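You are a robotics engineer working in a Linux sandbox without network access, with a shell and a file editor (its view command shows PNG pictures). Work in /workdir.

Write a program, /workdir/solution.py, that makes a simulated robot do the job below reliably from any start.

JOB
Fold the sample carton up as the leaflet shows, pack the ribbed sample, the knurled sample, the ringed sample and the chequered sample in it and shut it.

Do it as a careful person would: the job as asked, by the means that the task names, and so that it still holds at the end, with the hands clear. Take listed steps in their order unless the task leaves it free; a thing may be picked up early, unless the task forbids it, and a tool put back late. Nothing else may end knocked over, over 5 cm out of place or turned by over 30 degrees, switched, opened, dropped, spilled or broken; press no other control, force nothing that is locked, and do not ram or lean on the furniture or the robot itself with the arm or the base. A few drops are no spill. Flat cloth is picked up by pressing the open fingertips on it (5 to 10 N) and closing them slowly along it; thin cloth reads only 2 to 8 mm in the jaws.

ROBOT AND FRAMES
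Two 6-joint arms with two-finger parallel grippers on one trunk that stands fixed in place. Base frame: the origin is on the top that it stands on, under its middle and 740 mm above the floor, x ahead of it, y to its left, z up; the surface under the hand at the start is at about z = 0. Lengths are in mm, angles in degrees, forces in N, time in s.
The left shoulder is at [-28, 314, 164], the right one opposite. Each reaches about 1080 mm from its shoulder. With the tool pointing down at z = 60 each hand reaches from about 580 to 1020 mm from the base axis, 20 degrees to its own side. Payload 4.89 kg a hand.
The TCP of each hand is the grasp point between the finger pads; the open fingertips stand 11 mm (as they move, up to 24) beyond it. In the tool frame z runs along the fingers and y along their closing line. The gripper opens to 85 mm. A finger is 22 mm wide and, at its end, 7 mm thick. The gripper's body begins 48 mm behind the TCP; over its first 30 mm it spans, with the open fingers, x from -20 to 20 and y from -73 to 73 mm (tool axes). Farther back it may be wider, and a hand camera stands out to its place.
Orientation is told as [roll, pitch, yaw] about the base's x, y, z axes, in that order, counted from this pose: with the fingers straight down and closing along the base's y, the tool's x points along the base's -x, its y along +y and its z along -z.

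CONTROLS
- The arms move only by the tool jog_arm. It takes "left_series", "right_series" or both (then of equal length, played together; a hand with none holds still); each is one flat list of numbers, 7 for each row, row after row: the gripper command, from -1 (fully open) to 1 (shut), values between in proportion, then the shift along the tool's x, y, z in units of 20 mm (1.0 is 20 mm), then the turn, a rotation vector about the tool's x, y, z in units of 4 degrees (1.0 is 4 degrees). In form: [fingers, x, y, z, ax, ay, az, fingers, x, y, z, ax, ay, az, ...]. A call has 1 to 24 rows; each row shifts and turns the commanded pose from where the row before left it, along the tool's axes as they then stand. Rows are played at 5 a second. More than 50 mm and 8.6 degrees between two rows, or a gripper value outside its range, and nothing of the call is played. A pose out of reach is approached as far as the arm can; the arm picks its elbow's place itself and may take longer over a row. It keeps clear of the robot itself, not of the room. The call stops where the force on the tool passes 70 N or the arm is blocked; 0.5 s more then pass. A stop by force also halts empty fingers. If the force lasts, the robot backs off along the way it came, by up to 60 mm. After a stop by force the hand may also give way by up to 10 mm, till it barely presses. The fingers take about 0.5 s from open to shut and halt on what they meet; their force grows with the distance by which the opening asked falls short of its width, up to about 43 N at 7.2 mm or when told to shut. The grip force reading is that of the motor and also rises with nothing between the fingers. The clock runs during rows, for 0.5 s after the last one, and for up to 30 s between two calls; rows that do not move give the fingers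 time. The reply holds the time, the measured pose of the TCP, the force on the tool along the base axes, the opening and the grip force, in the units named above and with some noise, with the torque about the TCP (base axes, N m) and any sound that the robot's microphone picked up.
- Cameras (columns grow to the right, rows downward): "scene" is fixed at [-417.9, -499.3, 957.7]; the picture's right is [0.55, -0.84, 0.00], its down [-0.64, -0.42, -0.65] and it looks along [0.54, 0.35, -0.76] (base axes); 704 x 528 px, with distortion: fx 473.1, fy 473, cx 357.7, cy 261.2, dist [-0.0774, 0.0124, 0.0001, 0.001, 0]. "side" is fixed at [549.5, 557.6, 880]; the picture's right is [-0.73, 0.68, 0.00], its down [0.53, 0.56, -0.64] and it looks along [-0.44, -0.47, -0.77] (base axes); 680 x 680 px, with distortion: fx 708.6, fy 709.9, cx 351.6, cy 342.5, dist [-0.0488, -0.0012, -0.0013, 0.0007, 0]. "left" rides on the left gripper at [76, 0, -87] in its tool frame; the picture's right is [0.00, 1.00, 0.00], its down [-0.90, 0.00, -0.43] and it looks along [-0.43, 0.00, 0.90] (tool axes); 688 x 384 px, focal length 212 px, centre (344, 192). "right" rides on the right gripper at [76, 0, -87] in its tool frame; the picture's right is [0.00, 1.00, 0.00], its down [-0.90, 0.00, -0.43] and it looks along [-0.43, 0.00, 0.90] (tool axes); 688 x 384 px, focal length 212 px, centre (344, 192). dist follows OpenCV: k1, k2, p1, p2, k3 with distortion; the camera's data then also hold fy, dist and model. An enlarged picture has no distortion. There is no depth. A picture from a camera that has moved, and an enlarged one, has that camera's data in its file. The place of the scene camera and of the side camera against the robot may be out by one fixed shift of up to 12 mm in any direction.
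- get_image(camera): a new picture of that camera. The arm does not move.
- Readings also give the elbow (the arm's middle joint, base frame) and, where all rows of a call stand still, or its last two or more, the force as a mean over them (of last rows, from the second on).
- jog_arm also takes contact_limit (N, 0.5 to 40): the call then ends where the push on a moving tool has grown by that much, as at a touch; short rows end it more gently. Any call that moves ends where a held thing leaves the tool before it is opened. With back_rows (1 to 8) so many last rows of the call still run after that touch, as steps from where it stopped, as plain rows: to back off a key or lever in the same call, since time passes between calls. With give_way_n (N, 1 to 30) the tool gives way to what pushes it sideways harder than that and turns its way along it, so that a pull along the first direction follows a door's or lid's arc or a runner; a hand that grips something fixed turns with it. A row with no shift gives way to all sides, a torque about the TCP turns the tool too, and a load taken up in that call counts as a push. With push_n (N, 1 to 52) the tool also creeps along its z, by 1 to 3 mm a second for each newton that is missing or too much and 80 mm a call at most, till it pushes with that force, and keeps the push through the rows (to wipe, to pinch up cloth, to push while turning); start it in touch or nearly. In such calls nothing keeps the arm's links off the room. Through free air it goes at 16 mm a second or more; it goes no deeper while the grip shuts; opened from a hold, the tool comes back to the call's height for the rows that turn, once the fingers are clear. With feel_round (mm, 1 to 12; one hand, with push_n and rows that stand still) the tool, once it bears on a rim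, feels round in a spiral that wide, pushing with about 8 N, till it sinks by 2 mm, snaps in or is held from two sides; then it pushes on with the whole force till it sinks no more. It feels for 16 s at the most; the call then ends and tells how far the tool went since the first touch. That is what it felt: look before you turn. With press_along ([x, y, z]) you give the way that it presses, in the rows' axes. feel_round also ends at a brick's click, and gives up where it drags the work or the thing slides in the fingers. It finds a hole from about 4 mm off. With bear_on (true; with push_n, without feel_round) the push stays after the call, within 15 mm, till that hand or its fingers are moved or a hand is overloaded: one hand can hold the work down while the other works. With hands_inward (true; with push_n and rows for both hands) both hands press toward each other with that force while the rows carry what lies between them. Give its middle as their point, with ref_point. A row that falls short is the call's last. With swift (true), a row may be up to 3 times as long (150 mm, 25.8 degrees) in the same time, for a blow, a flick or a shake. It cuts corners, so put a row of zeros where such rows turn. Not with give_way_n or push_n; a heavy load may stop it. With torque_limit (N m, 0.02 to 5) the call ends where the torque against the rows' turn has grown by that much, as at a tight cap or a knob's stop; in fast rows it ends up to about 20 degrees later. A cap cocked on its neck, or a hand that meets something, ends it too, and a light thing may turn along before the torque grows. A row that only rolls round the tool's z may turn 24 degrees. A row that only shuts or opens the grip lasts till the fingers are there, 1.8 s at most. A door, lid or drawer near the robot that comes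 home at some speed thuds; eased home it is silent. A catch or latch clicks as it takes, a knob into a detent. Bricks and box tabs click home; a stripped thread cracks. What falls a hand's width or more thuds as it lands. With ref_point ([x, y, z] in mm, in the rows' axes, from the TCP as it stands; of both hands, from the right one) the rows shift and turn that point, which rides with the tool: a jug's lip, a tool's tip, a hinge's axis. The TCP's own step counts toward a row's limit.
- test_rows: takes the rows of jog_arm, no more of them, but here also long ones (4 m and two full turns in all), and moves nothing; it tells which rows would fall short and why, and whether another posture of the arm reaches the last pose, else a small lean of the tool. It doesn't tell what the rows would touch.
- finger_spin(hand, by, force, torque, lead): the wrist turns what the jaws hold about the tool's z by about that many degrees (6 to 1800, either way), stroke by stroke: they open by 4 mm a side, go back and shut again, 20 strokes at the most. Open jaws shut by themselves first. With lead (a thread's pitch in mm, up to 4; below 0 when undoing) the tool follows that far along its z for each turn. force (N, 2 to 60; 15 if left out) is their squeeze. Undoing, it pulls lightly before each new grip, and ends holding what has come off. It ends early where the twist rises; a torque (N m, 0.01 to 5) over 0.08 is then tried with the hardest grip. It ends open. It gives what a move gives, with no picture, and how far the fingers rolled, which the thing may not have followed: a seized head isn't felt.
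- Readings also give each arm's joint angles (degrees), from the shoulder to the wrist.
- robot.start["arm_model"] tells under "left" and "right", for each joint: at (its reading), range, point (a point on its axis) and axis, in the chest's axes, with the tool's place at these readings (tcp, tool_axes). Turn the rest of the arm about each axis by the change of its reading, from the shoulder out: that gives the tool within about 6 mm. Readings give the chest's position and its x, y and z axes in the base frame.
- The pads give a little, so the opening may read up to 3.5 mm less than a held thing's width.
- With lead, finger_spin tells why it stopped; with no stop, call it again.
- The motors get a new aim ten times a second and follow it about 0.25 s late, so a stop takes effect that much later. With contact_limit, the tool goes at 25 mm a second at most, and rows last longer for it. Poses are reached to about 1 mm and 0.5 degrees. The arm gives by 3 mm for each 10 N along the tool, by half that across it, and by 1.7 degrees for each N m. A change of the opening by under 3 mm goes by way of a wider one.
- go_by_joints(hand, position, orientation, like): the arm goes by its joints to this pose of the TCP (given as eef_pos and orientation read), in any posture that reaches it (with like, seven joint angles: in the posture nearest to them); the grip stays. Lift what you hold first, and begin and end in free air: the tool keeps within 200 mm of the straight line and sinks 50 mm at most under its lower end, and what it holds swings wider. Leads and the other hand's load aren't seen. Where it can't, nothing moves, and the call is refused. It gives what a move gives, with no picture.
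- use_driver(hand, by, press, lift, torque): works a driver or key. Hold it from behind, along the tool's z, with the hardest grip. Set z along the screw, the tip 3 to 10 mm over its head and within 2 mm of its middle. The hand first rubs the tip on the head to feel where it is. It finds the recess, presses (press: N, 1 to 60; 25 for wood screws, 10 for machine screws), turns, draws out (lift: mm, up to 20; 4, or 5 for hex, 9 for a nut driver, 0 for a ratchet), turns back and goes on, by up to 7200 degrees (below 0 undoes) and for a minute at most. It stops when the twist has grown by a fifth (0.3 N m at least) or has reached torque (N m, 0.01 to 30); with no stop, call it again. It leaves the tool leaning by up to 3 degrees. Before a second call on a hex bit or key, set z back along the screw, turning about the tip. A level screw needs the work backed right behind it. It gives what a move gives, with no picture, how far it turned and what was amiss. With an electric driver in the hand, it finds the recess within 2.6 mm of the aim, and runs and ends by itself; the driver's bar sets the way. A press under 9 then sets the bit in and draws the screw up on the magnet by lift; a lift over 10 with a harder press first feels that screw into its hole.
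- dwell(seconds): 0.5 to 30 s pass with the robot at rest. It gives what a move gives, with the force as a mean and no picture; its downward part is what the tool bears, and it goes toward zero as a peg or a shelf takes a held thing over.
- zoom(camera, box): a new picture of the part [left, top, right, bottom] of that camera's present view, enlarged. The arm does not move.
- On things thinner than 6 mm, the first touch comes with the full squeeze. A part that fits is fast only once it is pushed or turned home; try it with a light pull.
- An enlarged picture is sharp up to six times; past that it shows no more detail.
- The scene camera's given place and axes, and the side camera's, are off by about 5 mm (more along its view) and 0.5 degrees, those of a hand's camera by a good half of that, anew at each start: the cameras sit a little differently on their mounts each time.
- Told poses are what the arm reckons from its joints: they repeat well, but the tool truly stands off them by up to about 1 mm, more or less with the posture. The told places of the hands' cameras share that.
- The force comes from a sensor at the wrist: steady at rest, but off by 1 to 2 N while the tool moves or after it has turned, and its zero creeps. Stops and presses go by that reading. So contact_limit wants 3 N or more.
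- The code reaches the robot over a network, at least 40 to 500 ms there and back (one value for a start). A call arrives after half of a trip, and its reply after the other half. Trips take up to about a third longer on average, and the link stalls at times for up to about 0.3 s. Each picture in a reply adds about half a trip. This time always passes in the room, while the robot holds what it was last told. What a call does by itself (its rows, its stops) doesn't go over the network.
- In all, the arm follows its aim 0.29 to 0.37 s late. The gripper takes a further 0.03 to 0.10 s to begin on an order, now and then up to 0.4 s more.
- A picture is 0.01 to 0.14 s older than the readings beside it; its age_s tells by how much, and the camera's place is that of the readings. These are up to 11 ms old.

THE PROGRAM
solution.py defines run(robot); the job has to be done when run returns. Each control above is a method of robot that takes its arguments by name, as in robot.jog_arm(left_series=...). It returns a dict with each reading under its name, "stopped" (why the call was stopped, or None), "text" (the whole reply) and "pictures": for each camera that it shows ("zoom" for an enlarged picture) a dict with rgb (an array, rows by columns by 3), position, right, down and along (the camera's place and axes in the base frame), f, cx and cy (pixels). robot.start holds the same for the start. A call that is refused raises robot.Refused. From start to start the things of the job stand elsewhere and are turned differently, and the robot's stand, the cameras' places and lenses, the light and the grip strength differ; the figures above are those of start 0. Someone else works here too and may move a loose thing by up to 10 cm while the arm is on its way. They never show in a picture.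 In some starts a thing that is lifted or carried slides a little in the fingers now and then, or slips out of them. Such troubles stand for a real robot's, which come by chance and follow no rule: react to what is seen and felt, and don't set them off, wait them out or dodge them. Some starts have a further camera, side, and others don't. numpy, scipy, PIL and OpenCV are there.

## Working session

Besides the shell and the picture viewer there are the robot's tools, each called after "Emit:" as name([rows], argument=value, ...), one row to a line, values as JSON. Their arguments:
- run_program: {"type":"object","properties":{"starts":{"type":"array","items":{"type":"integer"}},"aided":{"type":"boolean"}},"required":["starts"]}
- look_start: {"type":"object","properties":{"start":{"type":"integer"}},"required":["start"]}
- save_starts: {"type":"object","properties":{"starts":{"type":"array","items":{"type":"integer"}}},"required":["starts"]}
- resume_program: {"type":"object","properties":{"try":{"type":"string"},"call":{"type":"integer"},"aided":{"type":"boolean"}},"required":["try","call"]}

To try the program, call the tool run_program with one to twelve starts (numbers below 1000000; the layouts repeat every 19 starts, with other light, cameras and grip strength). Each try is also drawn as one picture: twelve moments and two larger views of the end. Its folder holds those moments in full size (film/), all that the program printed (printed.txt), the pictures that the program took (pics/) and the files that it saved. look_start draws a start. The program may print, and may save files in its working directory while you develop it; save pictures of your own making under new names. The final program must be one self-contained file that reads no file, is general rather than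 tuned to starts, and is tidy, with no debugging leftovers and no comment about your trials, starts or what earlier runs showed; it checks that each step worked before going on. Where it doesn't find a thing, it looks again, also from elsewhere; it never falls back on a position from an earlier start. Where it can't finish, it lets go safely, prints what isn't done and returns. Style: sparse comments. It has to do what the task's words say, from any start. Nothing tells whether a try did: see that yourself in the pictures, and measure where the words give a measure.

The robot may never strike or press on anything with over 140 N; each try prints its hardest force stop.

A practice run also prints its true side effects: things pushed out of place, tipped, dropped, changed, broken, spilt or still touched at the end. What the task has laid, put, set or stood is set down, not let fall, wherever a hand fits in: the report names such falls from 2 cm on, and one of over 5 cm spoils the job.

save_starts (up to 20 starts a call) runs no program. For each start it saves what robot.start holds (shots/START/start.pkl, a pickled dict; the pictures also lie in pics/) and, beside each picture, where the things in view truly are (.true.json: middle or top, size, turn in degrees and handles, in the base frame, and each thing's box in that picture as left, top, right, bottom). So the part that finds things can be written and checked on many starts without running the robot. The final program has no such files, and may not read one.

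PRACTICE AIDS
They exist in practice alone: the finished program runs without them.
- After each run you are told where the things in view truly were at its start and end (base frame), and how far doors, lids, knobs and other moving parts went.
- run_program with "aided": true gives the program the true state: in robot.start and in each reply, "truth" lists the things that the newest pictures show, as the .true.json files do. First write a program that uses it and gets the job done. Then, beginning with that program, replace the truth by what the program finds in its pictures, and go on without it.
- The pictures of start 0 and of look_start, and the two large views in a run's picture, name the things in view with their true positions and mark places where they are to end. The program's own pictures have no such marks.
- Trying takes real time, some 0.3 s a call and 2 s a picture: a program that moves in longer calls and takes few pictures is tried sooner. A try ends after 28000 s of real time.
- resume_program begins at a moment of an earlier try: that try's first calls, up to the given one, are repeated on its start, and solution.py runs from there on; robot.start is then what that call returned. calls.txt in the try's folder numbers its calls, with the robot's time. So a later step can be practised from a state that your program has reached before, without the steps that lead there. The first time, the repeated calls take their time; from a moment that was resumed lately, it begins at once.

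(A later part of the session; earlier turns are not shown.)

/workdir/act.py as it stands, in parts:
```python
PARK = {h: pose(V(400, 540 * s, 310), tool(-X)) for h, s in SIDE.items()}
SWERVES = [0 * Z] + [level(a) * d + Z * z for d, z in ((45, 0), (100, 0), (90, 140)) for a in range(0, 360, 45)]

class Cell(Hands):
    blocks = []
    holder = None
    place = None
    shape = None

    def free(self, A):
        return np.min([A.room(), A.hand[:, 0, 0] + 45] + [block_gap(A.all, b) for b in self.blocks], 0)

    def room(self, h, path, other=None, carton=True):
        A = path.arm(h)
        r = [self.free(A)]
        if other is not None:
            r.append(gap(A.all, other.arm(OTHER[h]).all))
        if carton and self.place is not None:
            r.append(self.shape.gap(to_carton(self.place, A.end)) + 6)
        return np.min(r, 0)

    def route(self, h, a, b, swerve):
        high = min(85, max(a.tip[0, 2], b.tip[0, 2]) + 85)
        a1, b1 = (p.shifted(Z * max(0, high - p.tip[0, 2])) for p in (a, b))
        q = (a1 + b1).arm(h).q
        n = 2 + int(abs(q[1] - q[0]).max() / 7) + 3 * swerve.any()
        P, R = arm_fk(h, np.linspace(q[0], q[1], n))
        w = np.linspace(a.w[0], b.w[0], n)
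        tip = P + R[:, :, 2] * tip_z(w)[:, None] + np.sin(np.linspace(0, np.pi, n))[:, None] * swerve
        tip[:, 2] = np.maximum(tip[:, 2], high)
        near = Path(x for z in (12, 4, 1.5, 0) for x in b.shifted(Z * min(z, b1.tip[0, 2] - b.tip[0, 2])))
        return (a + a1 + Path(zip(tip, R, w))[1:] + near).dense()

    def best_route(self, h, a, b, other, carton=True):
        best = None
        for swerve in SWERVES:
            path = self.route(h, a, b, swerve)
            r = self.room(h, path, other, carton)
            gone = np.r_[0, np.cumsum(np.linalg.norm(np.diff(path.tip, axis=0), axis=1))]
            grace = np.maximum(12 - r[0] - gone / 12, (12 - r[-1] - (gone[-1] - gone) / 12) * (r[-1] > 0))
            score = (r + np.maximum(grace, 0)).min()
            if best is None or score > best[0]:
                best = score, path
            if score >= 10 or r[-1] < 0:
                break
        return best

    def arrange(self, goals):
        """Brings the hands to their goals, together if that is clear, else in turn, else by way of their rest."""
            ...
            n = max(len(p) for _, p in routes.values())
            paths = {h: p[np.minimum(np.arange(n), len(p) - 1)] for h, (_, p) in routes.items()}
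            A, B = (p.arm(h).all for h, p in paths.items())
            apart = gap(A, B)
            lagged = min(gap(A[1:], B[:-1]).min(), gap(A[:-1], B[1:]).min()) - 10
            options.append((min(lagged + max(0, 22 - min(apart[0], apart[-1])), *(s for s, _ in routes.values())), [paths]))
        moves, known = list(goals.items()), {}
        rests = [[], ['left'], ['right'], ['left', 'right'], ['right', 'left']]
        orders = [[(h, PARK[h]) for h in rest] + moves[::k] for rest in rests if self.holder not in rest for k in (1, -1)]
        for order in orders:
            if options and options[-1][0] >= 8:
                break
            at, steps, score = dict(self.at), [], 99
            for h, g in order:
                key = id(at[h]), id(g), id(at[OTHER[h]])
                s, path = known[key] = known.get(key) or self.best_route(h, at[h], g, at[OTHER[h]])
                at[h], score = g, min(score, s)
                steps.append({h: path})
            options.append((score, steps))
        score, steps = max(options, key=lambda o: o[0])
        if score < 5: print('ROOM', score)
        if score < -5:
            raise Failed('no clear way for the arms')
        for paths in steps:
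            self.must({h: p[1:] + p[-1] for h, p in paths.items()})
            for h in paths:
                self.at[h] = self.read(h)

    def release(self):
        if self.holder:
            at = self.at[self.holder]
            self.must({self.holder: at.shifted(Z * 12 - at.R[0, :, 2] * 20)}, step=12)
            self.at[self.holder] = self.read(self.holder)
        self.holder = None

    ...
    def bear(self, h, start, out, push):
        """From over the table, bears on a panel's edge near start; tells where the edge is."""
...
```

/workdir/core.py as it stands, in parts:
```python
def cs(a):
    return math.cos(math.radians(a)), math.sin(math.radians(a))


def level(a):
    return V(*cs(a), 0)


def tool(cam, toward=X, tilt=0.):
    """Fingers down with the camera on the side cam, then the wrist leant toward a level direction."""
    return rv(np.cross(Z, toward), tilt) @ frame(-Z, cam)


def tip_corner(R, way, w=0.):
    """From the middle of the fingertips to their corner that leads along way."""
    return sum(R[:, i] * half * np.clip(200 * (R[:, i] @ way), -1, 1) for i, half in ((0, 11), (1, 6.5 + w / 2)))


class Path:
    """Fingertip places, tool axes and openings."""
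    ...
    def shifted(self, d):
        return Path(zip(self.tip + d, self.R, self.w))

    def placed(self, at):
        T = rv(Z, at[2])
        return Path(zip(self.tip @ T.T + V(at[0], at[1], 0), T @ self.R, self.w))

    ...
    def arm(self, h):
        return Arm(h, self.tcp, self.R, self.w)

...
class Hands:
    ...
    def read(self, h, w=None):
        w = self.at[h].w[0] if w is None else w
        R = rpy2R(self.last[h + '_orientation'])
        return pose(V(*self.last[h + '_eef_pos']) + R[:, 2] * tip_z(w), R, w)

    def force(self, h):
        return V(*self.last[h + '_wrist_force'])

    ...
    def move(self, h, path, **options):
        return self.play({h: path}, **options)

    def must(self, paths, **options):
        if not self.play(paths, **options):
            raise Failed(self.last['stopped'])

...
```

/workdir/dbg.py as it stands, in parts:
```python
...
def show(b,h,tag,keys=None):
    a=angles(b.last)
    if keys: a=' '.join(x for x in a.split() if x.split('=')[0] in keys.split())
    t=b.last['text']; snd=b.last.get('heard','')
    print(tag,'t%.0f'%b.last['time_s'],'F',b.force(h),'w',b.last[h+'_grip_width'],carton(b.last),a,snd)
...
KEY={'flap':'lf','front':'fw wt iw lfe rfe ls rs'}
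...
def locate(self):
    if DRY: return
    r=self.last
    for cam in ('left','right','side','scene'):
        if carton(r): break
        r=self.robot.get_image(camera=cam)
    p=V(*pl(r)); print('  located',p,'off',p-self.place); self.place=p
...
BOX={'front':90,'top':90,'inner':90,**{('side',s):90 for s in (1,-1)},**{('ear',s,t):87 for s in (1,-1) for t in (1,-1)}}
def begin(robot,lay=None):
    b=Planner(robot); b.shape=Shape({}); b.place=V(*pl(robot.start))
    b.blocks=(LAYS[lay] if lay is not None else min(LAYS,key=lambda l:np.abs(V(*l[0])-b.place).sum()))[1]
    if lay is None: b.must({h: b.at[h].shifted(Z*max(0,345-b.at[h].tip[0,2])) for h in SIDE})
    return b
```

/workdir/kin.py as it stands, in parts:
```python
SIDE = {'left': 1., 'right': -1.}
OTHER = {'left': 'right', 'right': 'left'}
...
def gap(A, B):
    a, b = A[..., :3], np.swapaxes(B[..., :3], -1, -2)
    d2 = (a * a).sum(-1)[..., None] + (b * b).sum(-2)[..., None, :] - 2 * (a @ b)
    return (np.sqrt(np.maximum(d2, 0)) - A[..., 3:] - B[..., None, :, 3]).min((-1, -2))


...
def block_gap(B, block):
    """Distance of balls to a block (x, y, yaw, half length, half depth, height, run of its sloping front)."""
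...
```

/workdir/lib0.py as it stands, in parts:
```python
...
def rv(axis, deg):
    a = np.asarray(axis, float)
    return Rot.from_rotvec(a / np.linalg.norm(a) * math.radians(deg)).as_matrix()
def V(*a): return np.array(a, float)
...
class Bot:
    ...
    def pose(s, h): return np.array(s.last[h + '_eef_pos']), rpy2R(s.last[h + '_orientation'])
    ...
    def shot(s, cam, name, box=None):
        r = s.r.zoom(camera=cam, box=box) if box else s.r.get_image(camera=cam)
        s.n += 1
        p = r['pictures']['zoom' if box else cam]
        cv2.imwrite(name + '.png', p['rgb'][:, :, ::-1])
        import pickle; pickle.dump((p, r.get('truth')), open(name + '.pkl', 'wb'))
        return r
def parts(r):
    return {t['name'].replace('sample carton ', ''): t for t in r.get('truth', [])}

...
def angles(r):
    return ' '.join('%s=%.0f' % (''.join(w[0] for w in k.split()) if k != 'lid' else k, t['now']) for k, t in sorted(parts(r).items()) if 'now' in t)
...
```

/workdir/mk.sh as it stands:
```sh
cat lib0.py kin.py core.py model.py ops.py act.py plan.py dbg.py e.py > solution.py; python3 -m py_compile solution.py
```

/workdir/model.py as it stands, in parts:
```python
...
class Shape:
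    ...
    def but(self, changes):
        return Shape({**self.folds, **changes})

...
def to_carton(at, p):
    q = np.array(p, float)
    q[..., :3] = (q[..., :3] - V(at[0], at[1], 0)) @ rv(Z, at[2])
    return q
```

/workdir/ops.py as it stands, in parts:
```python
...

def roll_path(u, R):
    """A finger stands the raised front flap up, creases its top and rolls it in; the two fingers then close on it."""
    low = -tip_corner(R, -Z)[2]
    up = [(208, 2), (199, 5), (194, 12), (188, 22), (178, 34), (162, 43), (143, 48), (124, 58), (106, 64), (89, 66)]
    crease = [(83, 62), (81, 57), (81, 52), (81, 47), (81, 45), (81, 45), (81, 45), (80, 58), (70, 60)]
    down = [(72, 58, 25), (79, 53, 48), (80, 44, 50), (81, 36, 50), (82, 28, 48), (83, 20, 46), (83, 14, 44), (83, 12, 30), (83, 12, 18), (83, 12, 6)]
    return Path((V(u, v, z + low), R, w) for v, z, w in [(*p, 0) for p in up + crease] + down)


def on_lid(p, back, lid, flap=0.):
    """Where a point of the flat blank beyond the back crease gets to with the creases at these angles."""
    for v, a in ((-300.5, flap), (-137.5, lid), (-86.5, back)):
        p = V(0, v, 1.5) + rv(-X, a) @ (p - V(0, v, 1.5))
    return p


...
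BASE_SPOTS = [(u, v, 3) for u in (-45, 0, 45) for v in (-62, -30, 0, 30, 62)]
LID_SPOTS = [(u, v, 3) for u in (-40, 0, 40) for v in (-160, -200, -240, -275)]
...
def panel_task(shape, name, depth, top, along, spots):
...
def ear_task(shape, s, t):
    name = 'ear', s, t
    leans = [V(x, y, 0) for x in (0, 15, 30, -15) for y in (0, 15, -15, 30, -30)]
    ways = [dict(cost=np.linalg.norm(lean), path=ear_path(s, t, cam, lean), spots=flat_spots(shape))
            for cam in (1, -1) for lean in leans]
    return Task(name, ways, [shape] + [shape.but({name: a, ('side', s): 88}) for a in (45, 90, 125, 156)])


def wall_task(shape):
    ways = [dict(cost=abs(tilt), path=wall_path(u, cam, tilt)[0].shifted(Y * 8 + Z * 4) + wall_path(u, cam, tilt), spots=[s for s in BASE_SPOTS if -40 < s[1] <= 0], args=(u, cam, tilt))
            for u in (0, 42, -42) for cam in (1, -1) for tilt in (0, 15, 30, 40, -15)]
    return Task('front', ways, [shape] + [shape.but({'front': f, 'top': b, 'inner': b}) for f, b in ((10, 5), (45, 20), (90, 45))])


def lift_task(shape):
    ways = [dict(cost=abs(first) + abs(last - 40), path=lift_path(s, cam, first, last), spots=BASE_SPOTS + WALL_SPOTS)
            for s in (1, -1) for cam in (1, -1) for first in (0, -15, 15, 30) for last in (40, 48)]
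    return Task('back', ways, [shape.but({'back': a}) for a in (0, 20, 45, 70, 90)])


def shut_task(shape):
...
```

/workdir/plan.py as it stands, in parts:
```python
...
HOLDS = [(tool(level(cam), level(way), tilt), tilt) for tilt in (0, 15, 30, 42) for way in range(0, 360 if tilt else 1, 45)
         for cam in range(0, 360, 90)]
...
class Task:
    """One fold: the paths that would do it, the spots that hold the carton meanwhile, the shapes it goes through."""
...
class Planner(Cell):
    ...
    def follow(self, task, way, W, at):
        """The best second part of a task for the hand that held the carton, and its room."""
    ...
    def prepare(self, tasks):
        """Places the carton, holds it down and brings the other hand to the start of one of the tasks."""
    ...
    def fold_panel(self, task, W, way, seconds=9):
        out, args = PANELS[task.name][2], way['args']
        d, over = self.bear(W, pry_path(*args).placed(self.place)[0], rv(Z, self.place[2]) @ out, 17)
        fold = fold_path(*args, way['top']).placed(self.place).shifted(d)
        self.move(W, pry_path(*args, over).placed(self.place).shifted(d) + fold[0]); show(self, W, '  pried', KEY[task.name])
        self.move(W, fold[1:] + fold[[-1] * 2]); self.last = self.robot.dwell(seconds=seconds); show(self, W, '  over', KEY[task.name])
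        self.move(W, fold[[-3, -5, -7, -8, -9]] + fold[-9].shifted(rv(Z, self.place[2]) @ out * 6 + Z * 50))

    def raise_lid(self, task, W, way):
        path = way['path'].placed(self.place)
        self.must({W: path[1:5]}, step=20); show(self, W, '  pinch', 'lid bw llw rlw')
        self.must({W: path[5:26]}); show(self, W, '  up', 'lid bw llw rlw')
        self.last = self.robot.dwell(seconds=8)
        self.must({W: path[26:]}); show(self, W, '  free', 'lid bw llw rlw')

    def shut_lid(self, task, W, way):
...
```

```bash
cd /workdir && sed -n '/^def run/,$p' runs/026_start1/solution.py; sed -n '/def fold_ear/,/^$/p' runs/026_start1/solution.py; sed -n '/^def run/,$p' runs/035_start1/solution.py; cut -c1-200 runs/035_start1/printed.txt; python3 - <<'EOF'
import json,glob
for i in (0,1,4,8,16):
    th={}
    for f in glob.glob(f'/workdir/shots/{i}/pics/*.true.json'):
        for t in json.load(open(f))['things']: th[t['name']]=t
    print(i,[(k,t.get('centre'),t.get('yaw'),t.get('size')) for k,t in th.items() if 'carton' not in k])
EOF
```

```text
def run(robot):
    b=begin(robot)
    todo=[1,-1]
    while todo:
        task,W,way=b.prepare([panel_task(b.shape,('side',s),50,143,(0,30,-30,60,-60),BASE_SPOTS) for s in todo])
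        b.fold_panel(task,W,way); b.shape=b.shape.but({task.name:77}); todo.remove(task.name[1]); show(b,W,'  done',KEY[task.name]); b.locate()
        if not DRY and now(b,task.name)<60: return
    todo=[(s,t) for s in (1,-1) for t in (1,-1)]
    while todo:
        task,W,way=b.prepare([ear_task(b.shape,*k) for k in todo])
        b.must({W:way['path'].placed(b.place)}); b.shape=b.shape.but({task.name:88}); todo.remove(task.name[1:]); show(b,W,'  done',KEY[task.name]); b.locate()
        if not DRY and now(b,task.name)<60: return
    task,W,way=b.prepare([wall_task(b.shape)])
    print('way',way['args'],W)
def run(robot):
    b=Planner(robot); b.blocks=LAYS[1][1]; b.place=V(210,107,-43); b.holder='right'; T=rv(Z,b.place[2])
    b.shape=Shape({'front':90,'top':90,'inner':90,**{('side',s):90 for s in (1,-1)},**{('ear',s,t):85 for s in (1,-1) for t in (1,-1)}})
    def sh(tag,W):
        A=dict(x.split('=') for x in angles(b.last).split()); t=b.last['text']
        print(tag,to_carton(b.place,b.read(W).tip[0]),(T.T@b.force(W)),b.last['left_grip_width'],*[A.get(k) for k in 'fw wt iw ls rs lfe rfe'.split()],[l for l in t.split('\n') if 'click' in l or 'sound' in l] or '')
    b.at['left']=b.read('left',6.); b.at['right']=b.read('right',0.)
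    R=b.at['left'].R[0]
    best=None
    for ul in (50,-50):
      for tl in (0,15,30):
        L=pose(V(ul,83,12),tool(-X,X*np.sign(ul),tl),13).placed(b.place)
        for R,tilt in HOLDS:
          for ur in (35,55):
            P=pose(V(-np.sign(ul)*ur,81,58)-tip_corner(R,-Z),R).placed(b.place)
            r=min(b.room('right',P,L,False)[0],b.room('left',L,P,False)[0],20)-tilt/10-tl/10-ur/20
            if best is None or r>best[0]: best=r,L,P,ul,tl,tilt,ur
    r,L,P=best[:3]; print(r,best[3:])
    b.must({'left':pose(b.at['left'].tip[0],b.at['left'].R[0],16)[[0,0]]+L[[0,0]]}); sh('moved','left')
    b.release(); b.rise('right',90); sh('rel','left'); print(carton(b.last))
    b.place=None; b.arrange({'right':P.shifted(Z*8)}); b.place=V(210,107,-43)
    for z in (0,-4,-8,-11,-14):
        b.must({'right':P.shifted(Z*z)[[0,0]]}); sh(z,'right')
    b.must({'left':pose(L.tip[0],L.R[0],8)[[0,0,0]]}); sh('sq','right')
    shot(robot,'side','s')
    b.must({'left':pose(L.tip[0],L.R[0],30)[[0,0,0]]}); sh('open','right')
    b.rise('right',90); sh('up','right'); shot(robot,'right','l')
15.75 (-50, 0, 15, 55)
  slip-stop 5
moved [-49.   83.2  12.3] [ 0.9  2.7 -1.9] 13.6 90 60 120 88 88 None 90 
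rel [-49.3  84.1  12.5] [-1.8  5.7 -1.5] 13.6 90 59 115 88 88 None 90 
([209.0, 113.0, 2.0], 138.0, 0)
0 [44.8 80.3 61. ] [-0.9  1.7 -3.4] 13.6 90 59 115 88 88 None 90 
-4 [45.  80.5 58.4] [-1.2  1.   0.4] 13.6 90 59 115 88 88 None 90 
-8 [44.8 81.  57. ] [0.2 0.3 7.7] 13.6 90 63 111 88 88 None 90 
-11 [44.7 80.9 56. ] [ 0.6 -1.9 11.3] 14.0 90 69 105 88 88 None 90 
-14 [44.8 81.4 55.2] [-1.1 -3.9 16.7] 14.0 89 71 104 88 88 None 90 
sq [45.  79.7 51.6] [ 1.3 -5.4  9. ] 10.4 90 73 107 88 88 None 90 
open [44.9 81.1 51.6] [ 0.  -1.2  8.3] 30.0 90 74 105 88 88 None 90 
up [44.5 80.2 90.2] [-0.5  1.6 -3.4] 30.0 90 72 106 88 88 None 90 
0 [('ribbed sample', [97.0, -279.0, 16.0], -62.0, [46.0, 46.0, 18.0]), ('knurled sample', [166.0, -246.0, 16.0], -67.0, [46.0, 46.0, 18.0]), ('ringed sample', [235.0, -214.0, 16.0], -63.0, [46.0, 46.0, 18.0]), ('chequered sample', [304.0, -182.0, 16.0], -67.0, [46.0, 46.0, 18.0]), ('sample board', [199.0, -231.0, 4.0], -65.0, [90.0, 316.0, 7.0])]
1 [('ribbed sample', [179.0, -278.0, 16.0], -75.0, [46.0, 46.0, 18.0]), ('knurled sample', [254.0, -263.0, 16.0], -80.0, [46.0, 46.0, 18.0]), ('ringed sample', [328.0, -247.0, 16.0], -76.0, [46.0, 46.0, 18.0]), ('chequered sample', [402.0, -231.0, 16.0], -80.0, [46.0, 46.0, 18.0])]
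4 [('ribbed sample', [238.0, -405.0, 16.0], 15.0, [46.0, 46.0, 18.0]), ('knurled sample', [221.0, -331.0, 16.0], 10.0, [46.0, 46.0, 18.0]), ('ringed sample', [204.0, -257.0, 16.0], 15.0, [46.0, 46.0, 18.0]), ('chequered sample', [188.0, -183.0, 16.0], 11.0, [46.0, 46.0, 18.0])]
8 [('ribbed sample', [307.0, -166.0, 16.0], 154.0, [46.0, 46.0, 18.0]), ('knurled sample', [271.0, -233.0, 16.0], 149.0, [46.0, 46.0, 18.0]), ('ringed sample', [234.0, -300.0, 16.0], 153.0, [46.0, 46.0, 18.0]), ('chequered sample', [197.0, -366.0, 16.0], 150.0, [46.0, 46.0, 18.0]), ('sample board', [253.0, -265.0, 4.0], 151.0, [90.0, 316.0, 7.0])]
16 [('ribbed sample', [4.0, -246.0, 16.0], -85.0, [46.0, 46.0, 18.0]), ('knurled sample', [80.0, -243.0, 16.0], -90.0, [46.0, 46.0, 18.0]), ('ringed sample', [156.0, -239.0, 16.0], -85.0, [46.0, 46.0, 18.0]), ('chequered sample', [232.0, -236.0, 16.0], -89.0, [46.0, 46.0, 18.0])]
```

```bash
cd /workdir && python3 - <<'EOF'
s=open('ops.py').read()
a=s.index('def roll_path'); b=s.index('def on_lid')
s=s[:a]+'''def front_edge(u):
    return 47.2 if abs(u) < 12 else 50.2


def stand_path(u, R, over=0.):
    """As pry_path for the three front panels, which the push on their edge bends at the foot."""
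    chord = 59 + front_edge(u)
    arc = [(a, chord - np.interp(a, [0, 18], [over, 3.8])) for a in (0, .5, 1, 2, 4, 6, 9, 12, 15, 18, 22, 27, 33, 39, 45, 52, 58, 58)]
    arc += [(50, chord + 4), (35, chord + 10), (15, chord + 18)]
    return Path((V(u, 86.5, .2) + (Y * cs(a)[0] + Z * cs(a)[1]) * r - tip_corner(R, -Y - Z), R, 0.) for a, r in arc)


def roll_path(u, R):
    """A finger rolls the raised front panels over the ears; the two fingers then close on the double wall."""
    way = lambda a: Y * cs(a)[0] + Z * cs(a)[1]
    steps = [(165 + front_edge(u), 2, 0), (161 + front_edge(u), 2, 0)]
    for b in (28, 36, 44, 52, 60, 70, 80, *range(90, 211, 8)):
        foot, top = np.interp(b, [28, 114], [16, 90]), np.interp(b, [28, 114, 180], [6, 12, 70])
        r = np.interp(b, [90, 114, 180, 210], [front_edge(u), 34, 34, 30])
        _, v, z = V(0, 86.5, 1.5) + way(foot) * 51.5 + way(foot + top) * 7.5 + way(b) * r + way(b - 90) * 1.5
        w = np.interp(b, [146, 180], [0, 50])
        steps.append((v + np.interp(b, [90, 130], [12.5, 6.5]) + w / 2, max(2, z - np.interp(b, [90, 114], [19, 0])), w))
    steps += [(83, z, w) for z, w in ((33, 50), (28, 48), (24, 45), (20, 40), (19, 30), (19, 18), (19, 7), (19, 7), (19, 7))]
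    return Path((V(u, v, z - tip_corner(R, -Z)[2]), R, w) for v, z, w in steps)


'''+s[b:]
a=s.index('def wall_task'); b=s.index('def lift_task')
s=s[:a]+'''def wall_task(shape):
    presses = [pose(V(u, 82.5, 64) - tip_corner(R, -Z), R) for u in (0, 28, -28, 52, -52) for R, tilt in HOLDS if tilt < 40]
    ways = [dict(cost=abs(tilt) + 10 * (u == 0), path=stand_path(u, R)[0].shifted(Y * 8 + Z * 4) + roll_path(u, R), args=(u, R),
                 spots=[s for s in BASE_SPOTS if -40 < s[1] <= 0 and abs(s[0] - u) < 50], stay=roll_path(u, R)[-1])
            for u in (0, 42, -42) for cam in (1, -1) for tilt in (0, 15, -15, 30, -30) for R in [tool(X * cam, X, tilt)]]
    shapes = [shape.but({'front': a, 'top': b, 'inner': c}) for a, b, c in ((0, 0, 0), (10, 5, 5), (45, 10, 10), (90, 15, 15), (90, 70, 20))]
    return Task('front', ways, shapes, presses)


'''+s[b:]
s+='''

SLOTS = [(V(6, -46, 0), X), (V(46, 6, 0), Y), (V(-46, -6, 0), Y), (V(-6, 46, 0), X)]


def sample_pose(foot, across, cam, tilt, w):
    """The fingers about a sample that stands at foot, closing along across."""
    R = tool(np.cross(across, Z) * cam, np.cross(across, Z) * cam, tilt)
    return pose(foot + Z * (3.5 - tip_corner(R, -Z)[2]) - np.cross(across, Z) * cam * tilt / 7, R, w)
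'''
open('ops.py','w').write(s)

s=open('act.py').read()
s=s.replace("SWERVES = [0 * Z] + [level(a) * d + Z * z for d, z in ((45, 0), (100, 0), (90, 140)) for a in range(0, 360, 45)]",
"""SWERVES = [(high, level(a) * d + Z * z) for high, d, z in ((85, 0, 0), (85, 45, 0), (85, 100, 0), (170, 0, 0), (85, 90, 140), (265, 0, 0), (265, 80, 0))
           for a in range(0, 360 if d else 1, 45)]""")
s=s.replace("    holder = None\n","    holder = None\n    loaded = None\n")
s=s.replace("            r.append(self.shape.gap(to_carton(self.place, A.end)) + 6)\n","""            r.append(self.shape.gap(to_carton(self.place, A.end)) + 6)
            if self.loaded == h:
                r.append(self.shape.gap(to_carton(self.place, np.c_[path.tip + Z * 8, np.full(len(path), 30)][:, None])))
""")
s=s.replace("    def route(self, h, a, b, swerve):\n        high = min(85, max(a.tip[0, 2], b.tip[0, 2]) + 85)\n","    def route(self, h, a, b, high, swerve):\n")
s=s.replace("for swerve in SWERVES:\n            path = self.route(h, a, b, swerve)","for high, swerve in SWERVES:\n            path = self.route(h, a, b, high, swerve)")
s=s.replace("self.must({h: p[1:] + p[-1] for h, p in paths.items()})","self.must({h: p[1:] + p[-1] for h, p in paths.items()}, carrying=bool(self.loaded))")
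s=s.replace("for rest in rests if self.holder not in rest for k in (1, -1)]","for rest in rests if not {self.holder, self.loaded} & {*rest} for k in (1, -1)]")
open('act.py','w').write(s)

s=open('plan.py').read()
s=s.replace('''    def raise_lid(self''','''    def fold_ear(self, task, W, way):
        self.must({W: way['path'].placed(self.place)})

    def fold_front(self, task, W, way):
        H, (u, R), K = OTHER[W], way['args'], 'fw wt iw ls lfe'
        d, over = self.bear(W, stand_path(u, R).placed(self.place)[0], rv(Z, self.place[2]) @ Y, 13)
        roll = roll_path(u, R).placed(self.place).shifted(d)
        stand = stand_path(u, R, over).placed(self.place).shifted(d)
        print('  front', u, R[:, 2], over)
        self.must({W: stand[:10]}); show(self, W, '  stand', K)
        self.must({W: stand[10:18]}); show(self, W, '  stand', K)
        self.must({W: stand[18:] + roll[0]}); show(self, W, '  rest', K)
        cuts = [1, 10, 16, 19, 22, 24, 26, 28, 30, len(roll)]
        heard = ''
        for i, j in zip(cuts, cuts[1:]):
            self.must({W: roll[i:j]}); show(self, W, '  roll', K); heard += self.last.get('heard') or ''
        self.shape = self.shape.but(BOX)
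        if heard.count('click') < 2:
            self.must({W: pose(roll.tip[-1], roll.R[-1], 13)[[0, 0]]})
            self.release()
            self.holder = W
            press = task.then[self.follow(task, way, W, self.place)[1][0]].placed(self.place).shifted(d)
            self.arrange({H: press})
            self.holder = None
            idle = self.force(H)[2]
            for dz in range(8, 30, 3):
                self.must({H: press.shifted(-Z * dz)[[0, 0]]}, step=1.5); show(self, H, '  press', K)
                if self.force(H)[2] - idle > 36:
                    break
            self.must({H: press.shifted(Z * 10)})
        self.must({W: pose(roll.tip[-1], roll.R[-1], 34)[[0, 0, 0]]})
        self.must({W: self.at[W].shifted(-self.at[W].R[0, :, 2] * 60)}); show(self, W, '  free', K)

    def pack(self, foot, yaw, slots):
        """Sets the sample that stands at foot into one of the free slots."""
        self.release()
        found = []
        for h in SIDE:
            rest = PARK[OTHER[h]]
            options = [(k, tilt) for k in range(4) for tilt in (0, 15, -15, 30, -30)]
            picks = Path(x for k, tilt in options for x in sample_pose(foot, level(yaw + 90 * k), 1, tilt, 64.))
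            A = picks.arm(h)
            room = np.minimum(self.free(A, 1), gap(A.all, rest.arm(OTHER[h]).all))
            for i, (k, tilt) in enumerate(options):
                for n, (p, across) in enumerate(slots):
                    for cam in (1, -1):
                        put = sample_pose(p + Z * 3, across, cam, tilt, 54.).placed(self.place)
                        r = min(room[i], self.room(h, put, rest)[0], 20)
                        found.append((abs(tilt) / 2 + 6 * (k % 2) + 3 * n - 3 * r + abs(A.q[i] - put.arm(h).q).max() / 15, r, h, picks[i], put, n))
        _, r, h, pick, put, n = min(found, key=lambda f: f[0])
        print('plan pack', h, 'room %.0f' % r, n, pick.R[0, :, 2])
        self.arrange({h: pick.shifted(Z * 50), OTHER[h]: PARK[OTHER[h]]})
        held = pose(pick.tip[0], pick.R[0], 36.)
        self.must({h: pick.shifted(Z * 8) + pick.shifted(Z * 3) + pick[[0, 0]] + held[[0, 0, 0]]})
        self.must({h: held.shifted(Z * 80)}, step=25, carrying=True); show(self, h, '  lifted', 'x')
        self.loaded = h
        put = pose(put.tip[0], put.R[0], 36.)
        self.arrange({h: put.shifted(Z * 75)})
        self.must({h: put.shifted(Z * 8)[[0, 0]]}, step=18, carrying=True)
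        self.move(h, put.shifted(-Z * 3), step=1.5, contact_limit=3, carrying=True); show(self, h, '  put %.1f' % (self.read(h).tip[0, 2] - put.tip[0, 2]), 'x')
        self.loaded = None
        free = pose(self.at[h].tip[0] + Z * .5, self.at[h].R[0], 54.)
        self.must({h: free[[0, 0, 0]] + free.shifted(Z * 75)}, step=25)
        del slots[n]

    def raise_lid(self''')
open('plan.py','w').write(s)
s=open('act.py').read()
s=s.replace('''    def free(self, A):
        return np.min([A.room(), A.hand[:, 0, 0] + 45] + [block_gap(A.all, b) for b in self.blocks], 0)''','''    def free(self, A, n=None):
        return np.min([A.room(), A.hand[:, 0, 0] + 85] + [block_gap(A.all, b) for b in self.blocks[:n]], 0)''')
open('act.py','w').write(s)
EOF
cat > e.py <<'EOF'
def lid_task(shape,name):
    return panel_task(shape,name,43,102,(0,30,-30),LID_SPOTS) if name=='flap' else panel_task(shape,name,43,158,(-232,-208,-256),LID_SPOTS)
def now(b,name):
    n={'side':'side','ear':'ear','wing':'lid wing'}
    return 99
def run(robot):
    b=begin(robot); things=parts(robot.start)
    todo=[1,-1]
    while todo:
        task,W,way=b.prepare([panel_task(b.shape,('side',s),50,153,(0,30,-30,60,-60),BASE_SPOTS) for s in todo])
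        b.fold_panel(task,W,way); b.shape=b.shape.but({task.name:86,('ear',task.name[1],1):-10,('ear',task.name[1],-1):-10}); todo.remove(task.name[1]); show(b,W,'  done',KEY[task.name]); b.locate()
    todo=[(s,t) for s in (1,-1) for t in (1,-1)]
    while todo:
        task,W,way=b.prepare([ear_task(b.shape,*k) for k in todo])
        b.fold_ear(task,W,way); b.shape=b.shape.but({task.name:85}); todo.remove(task.name[1:]); show(b,W,'  done',KEY[task.name]); b.locate()
    b.fold_front(*b.prepare([wall_task(b.shape)])); b.locate()
    todo=[('wing',1),('wing',-1),'flap']
    while todo:
        task,W,way=b.prepare([lid_task(b.shape,k) for k in todo])
        b.fold_panel(task,W,way,.5 if task.name=='flap' else 9); b.shape=b.shape.but({task.name:53 if task.name=='flap' else 93}); todo.remove(task.name); show(b,W,'  done',KEY[task.name]); b.locate()
    b.raise_lid(*b.prepare([lift_task(b.shape)])); b.shape=b.shape.but({'back':55}); b.locate()
    slots=list(SLOTS)
    for k in 'ribbed knurled ringed chequered'.split():
        t=things.get(k+' sample')
        if t: b.pack(V(*t['centre'][:2],7),t['yaw'],slots); b.locate()
    b.shut_lid(*b.prepare([shut_task(b.shape)]))
    b.arrange(PARK)
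    r=shot(robot,'scene','r'); print(angles(r))
EOF
sh mk.sh;  export OMP_NUM_THREADS=1 OPENBLAS_NUM_THREADS=1; time python3 dry.py 1 2>&1 | grep  "plan\|ROOM\|rror\|line\|Fail" | cut -c1-200
```

```text
plan ('side', 1) right [167. 182. -30.] cost 0 room 21 1 t 1
plan ('side', -1) left [167. 182. -30.] cost 15 room 30 1 t 37
plan ('ear', -1, -1) left [167. 182. -30.] cost 15 room 12 1 t 71
plan ('ear', 1, 1) left [167. 182. -30.] cost 0 room 20 1 t 89
plan ('ear', 1, -1) right [167. 182. -30.] cost 15 room 25 1 t 114
plan ('ear', -1, 1) right [167. 182. -75.] cost 15 room 14 7 t 136
plan ('ear', -1, 1) right [167. 182. -75.] cost 0 room 14 1 t 153
plan front right [167. 182. -75.] cost 0 room 14 1 t 176
plan ('wing', -1) left [167. 182. -75.] cost 15 room 13 1 t 243
plan ('wing', 1) left [ 187.  202. -105.] cost 30 room 14 5 t 292
plan ('wing', 1) left [ 187.  202. -105.] cost 30 room 14 1 t 330
plan flap left [ 287.  182. -105.] cost 15 room 16 6 t 391
plan flap left [ 287.  182. -105.] cost 15 room 16 1 t 417
plan back left [ 287.  182. -105.] cost 0 room 15 1 t 453
ROOM -1.6280884681041083
plan pack right room 19 0 [ 0.1 -0.5 -0.9]
plan pack right room 17 0 [-0.3 -0.  -1. ]
plan pack right room 20 0 [ 0.  0. -1.]
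plan pack right room 19 0 [ 0.  0. -1.]
plan lid right [267. 202. -30.] cost 0 room 18 11 t 567
plan lid right [267. 202. -30.] cost 0 room 18 1 t 580
real	0m37.455s
user	0m36.815s
sys	0m0.542s
```

```bash
cd /workdir && ls && wc -l lib0.py kin.py core.py model.py ops.py act.py plan.py dbg.py e.py
```

```text
__pycache__
a.png
act.py
b.png
bak
c.png
chk.py
chk2.py
core.py
dbg.py
dry.py
e.py
kin.py
last.sh
layouts.py
lib0.py
mk.sh
model.py
mont.py
ops.py
pics
plan.py
r.png
runs
shots
solution.py
start0
tmp
vis.py
   77 lib0.py
  120 kin.py
  134 core.py
   74 model.py
  158 ops.py
  121 act.py
  332 plan.py
   30 dbg.py
   28 e.py
 1074 total
```

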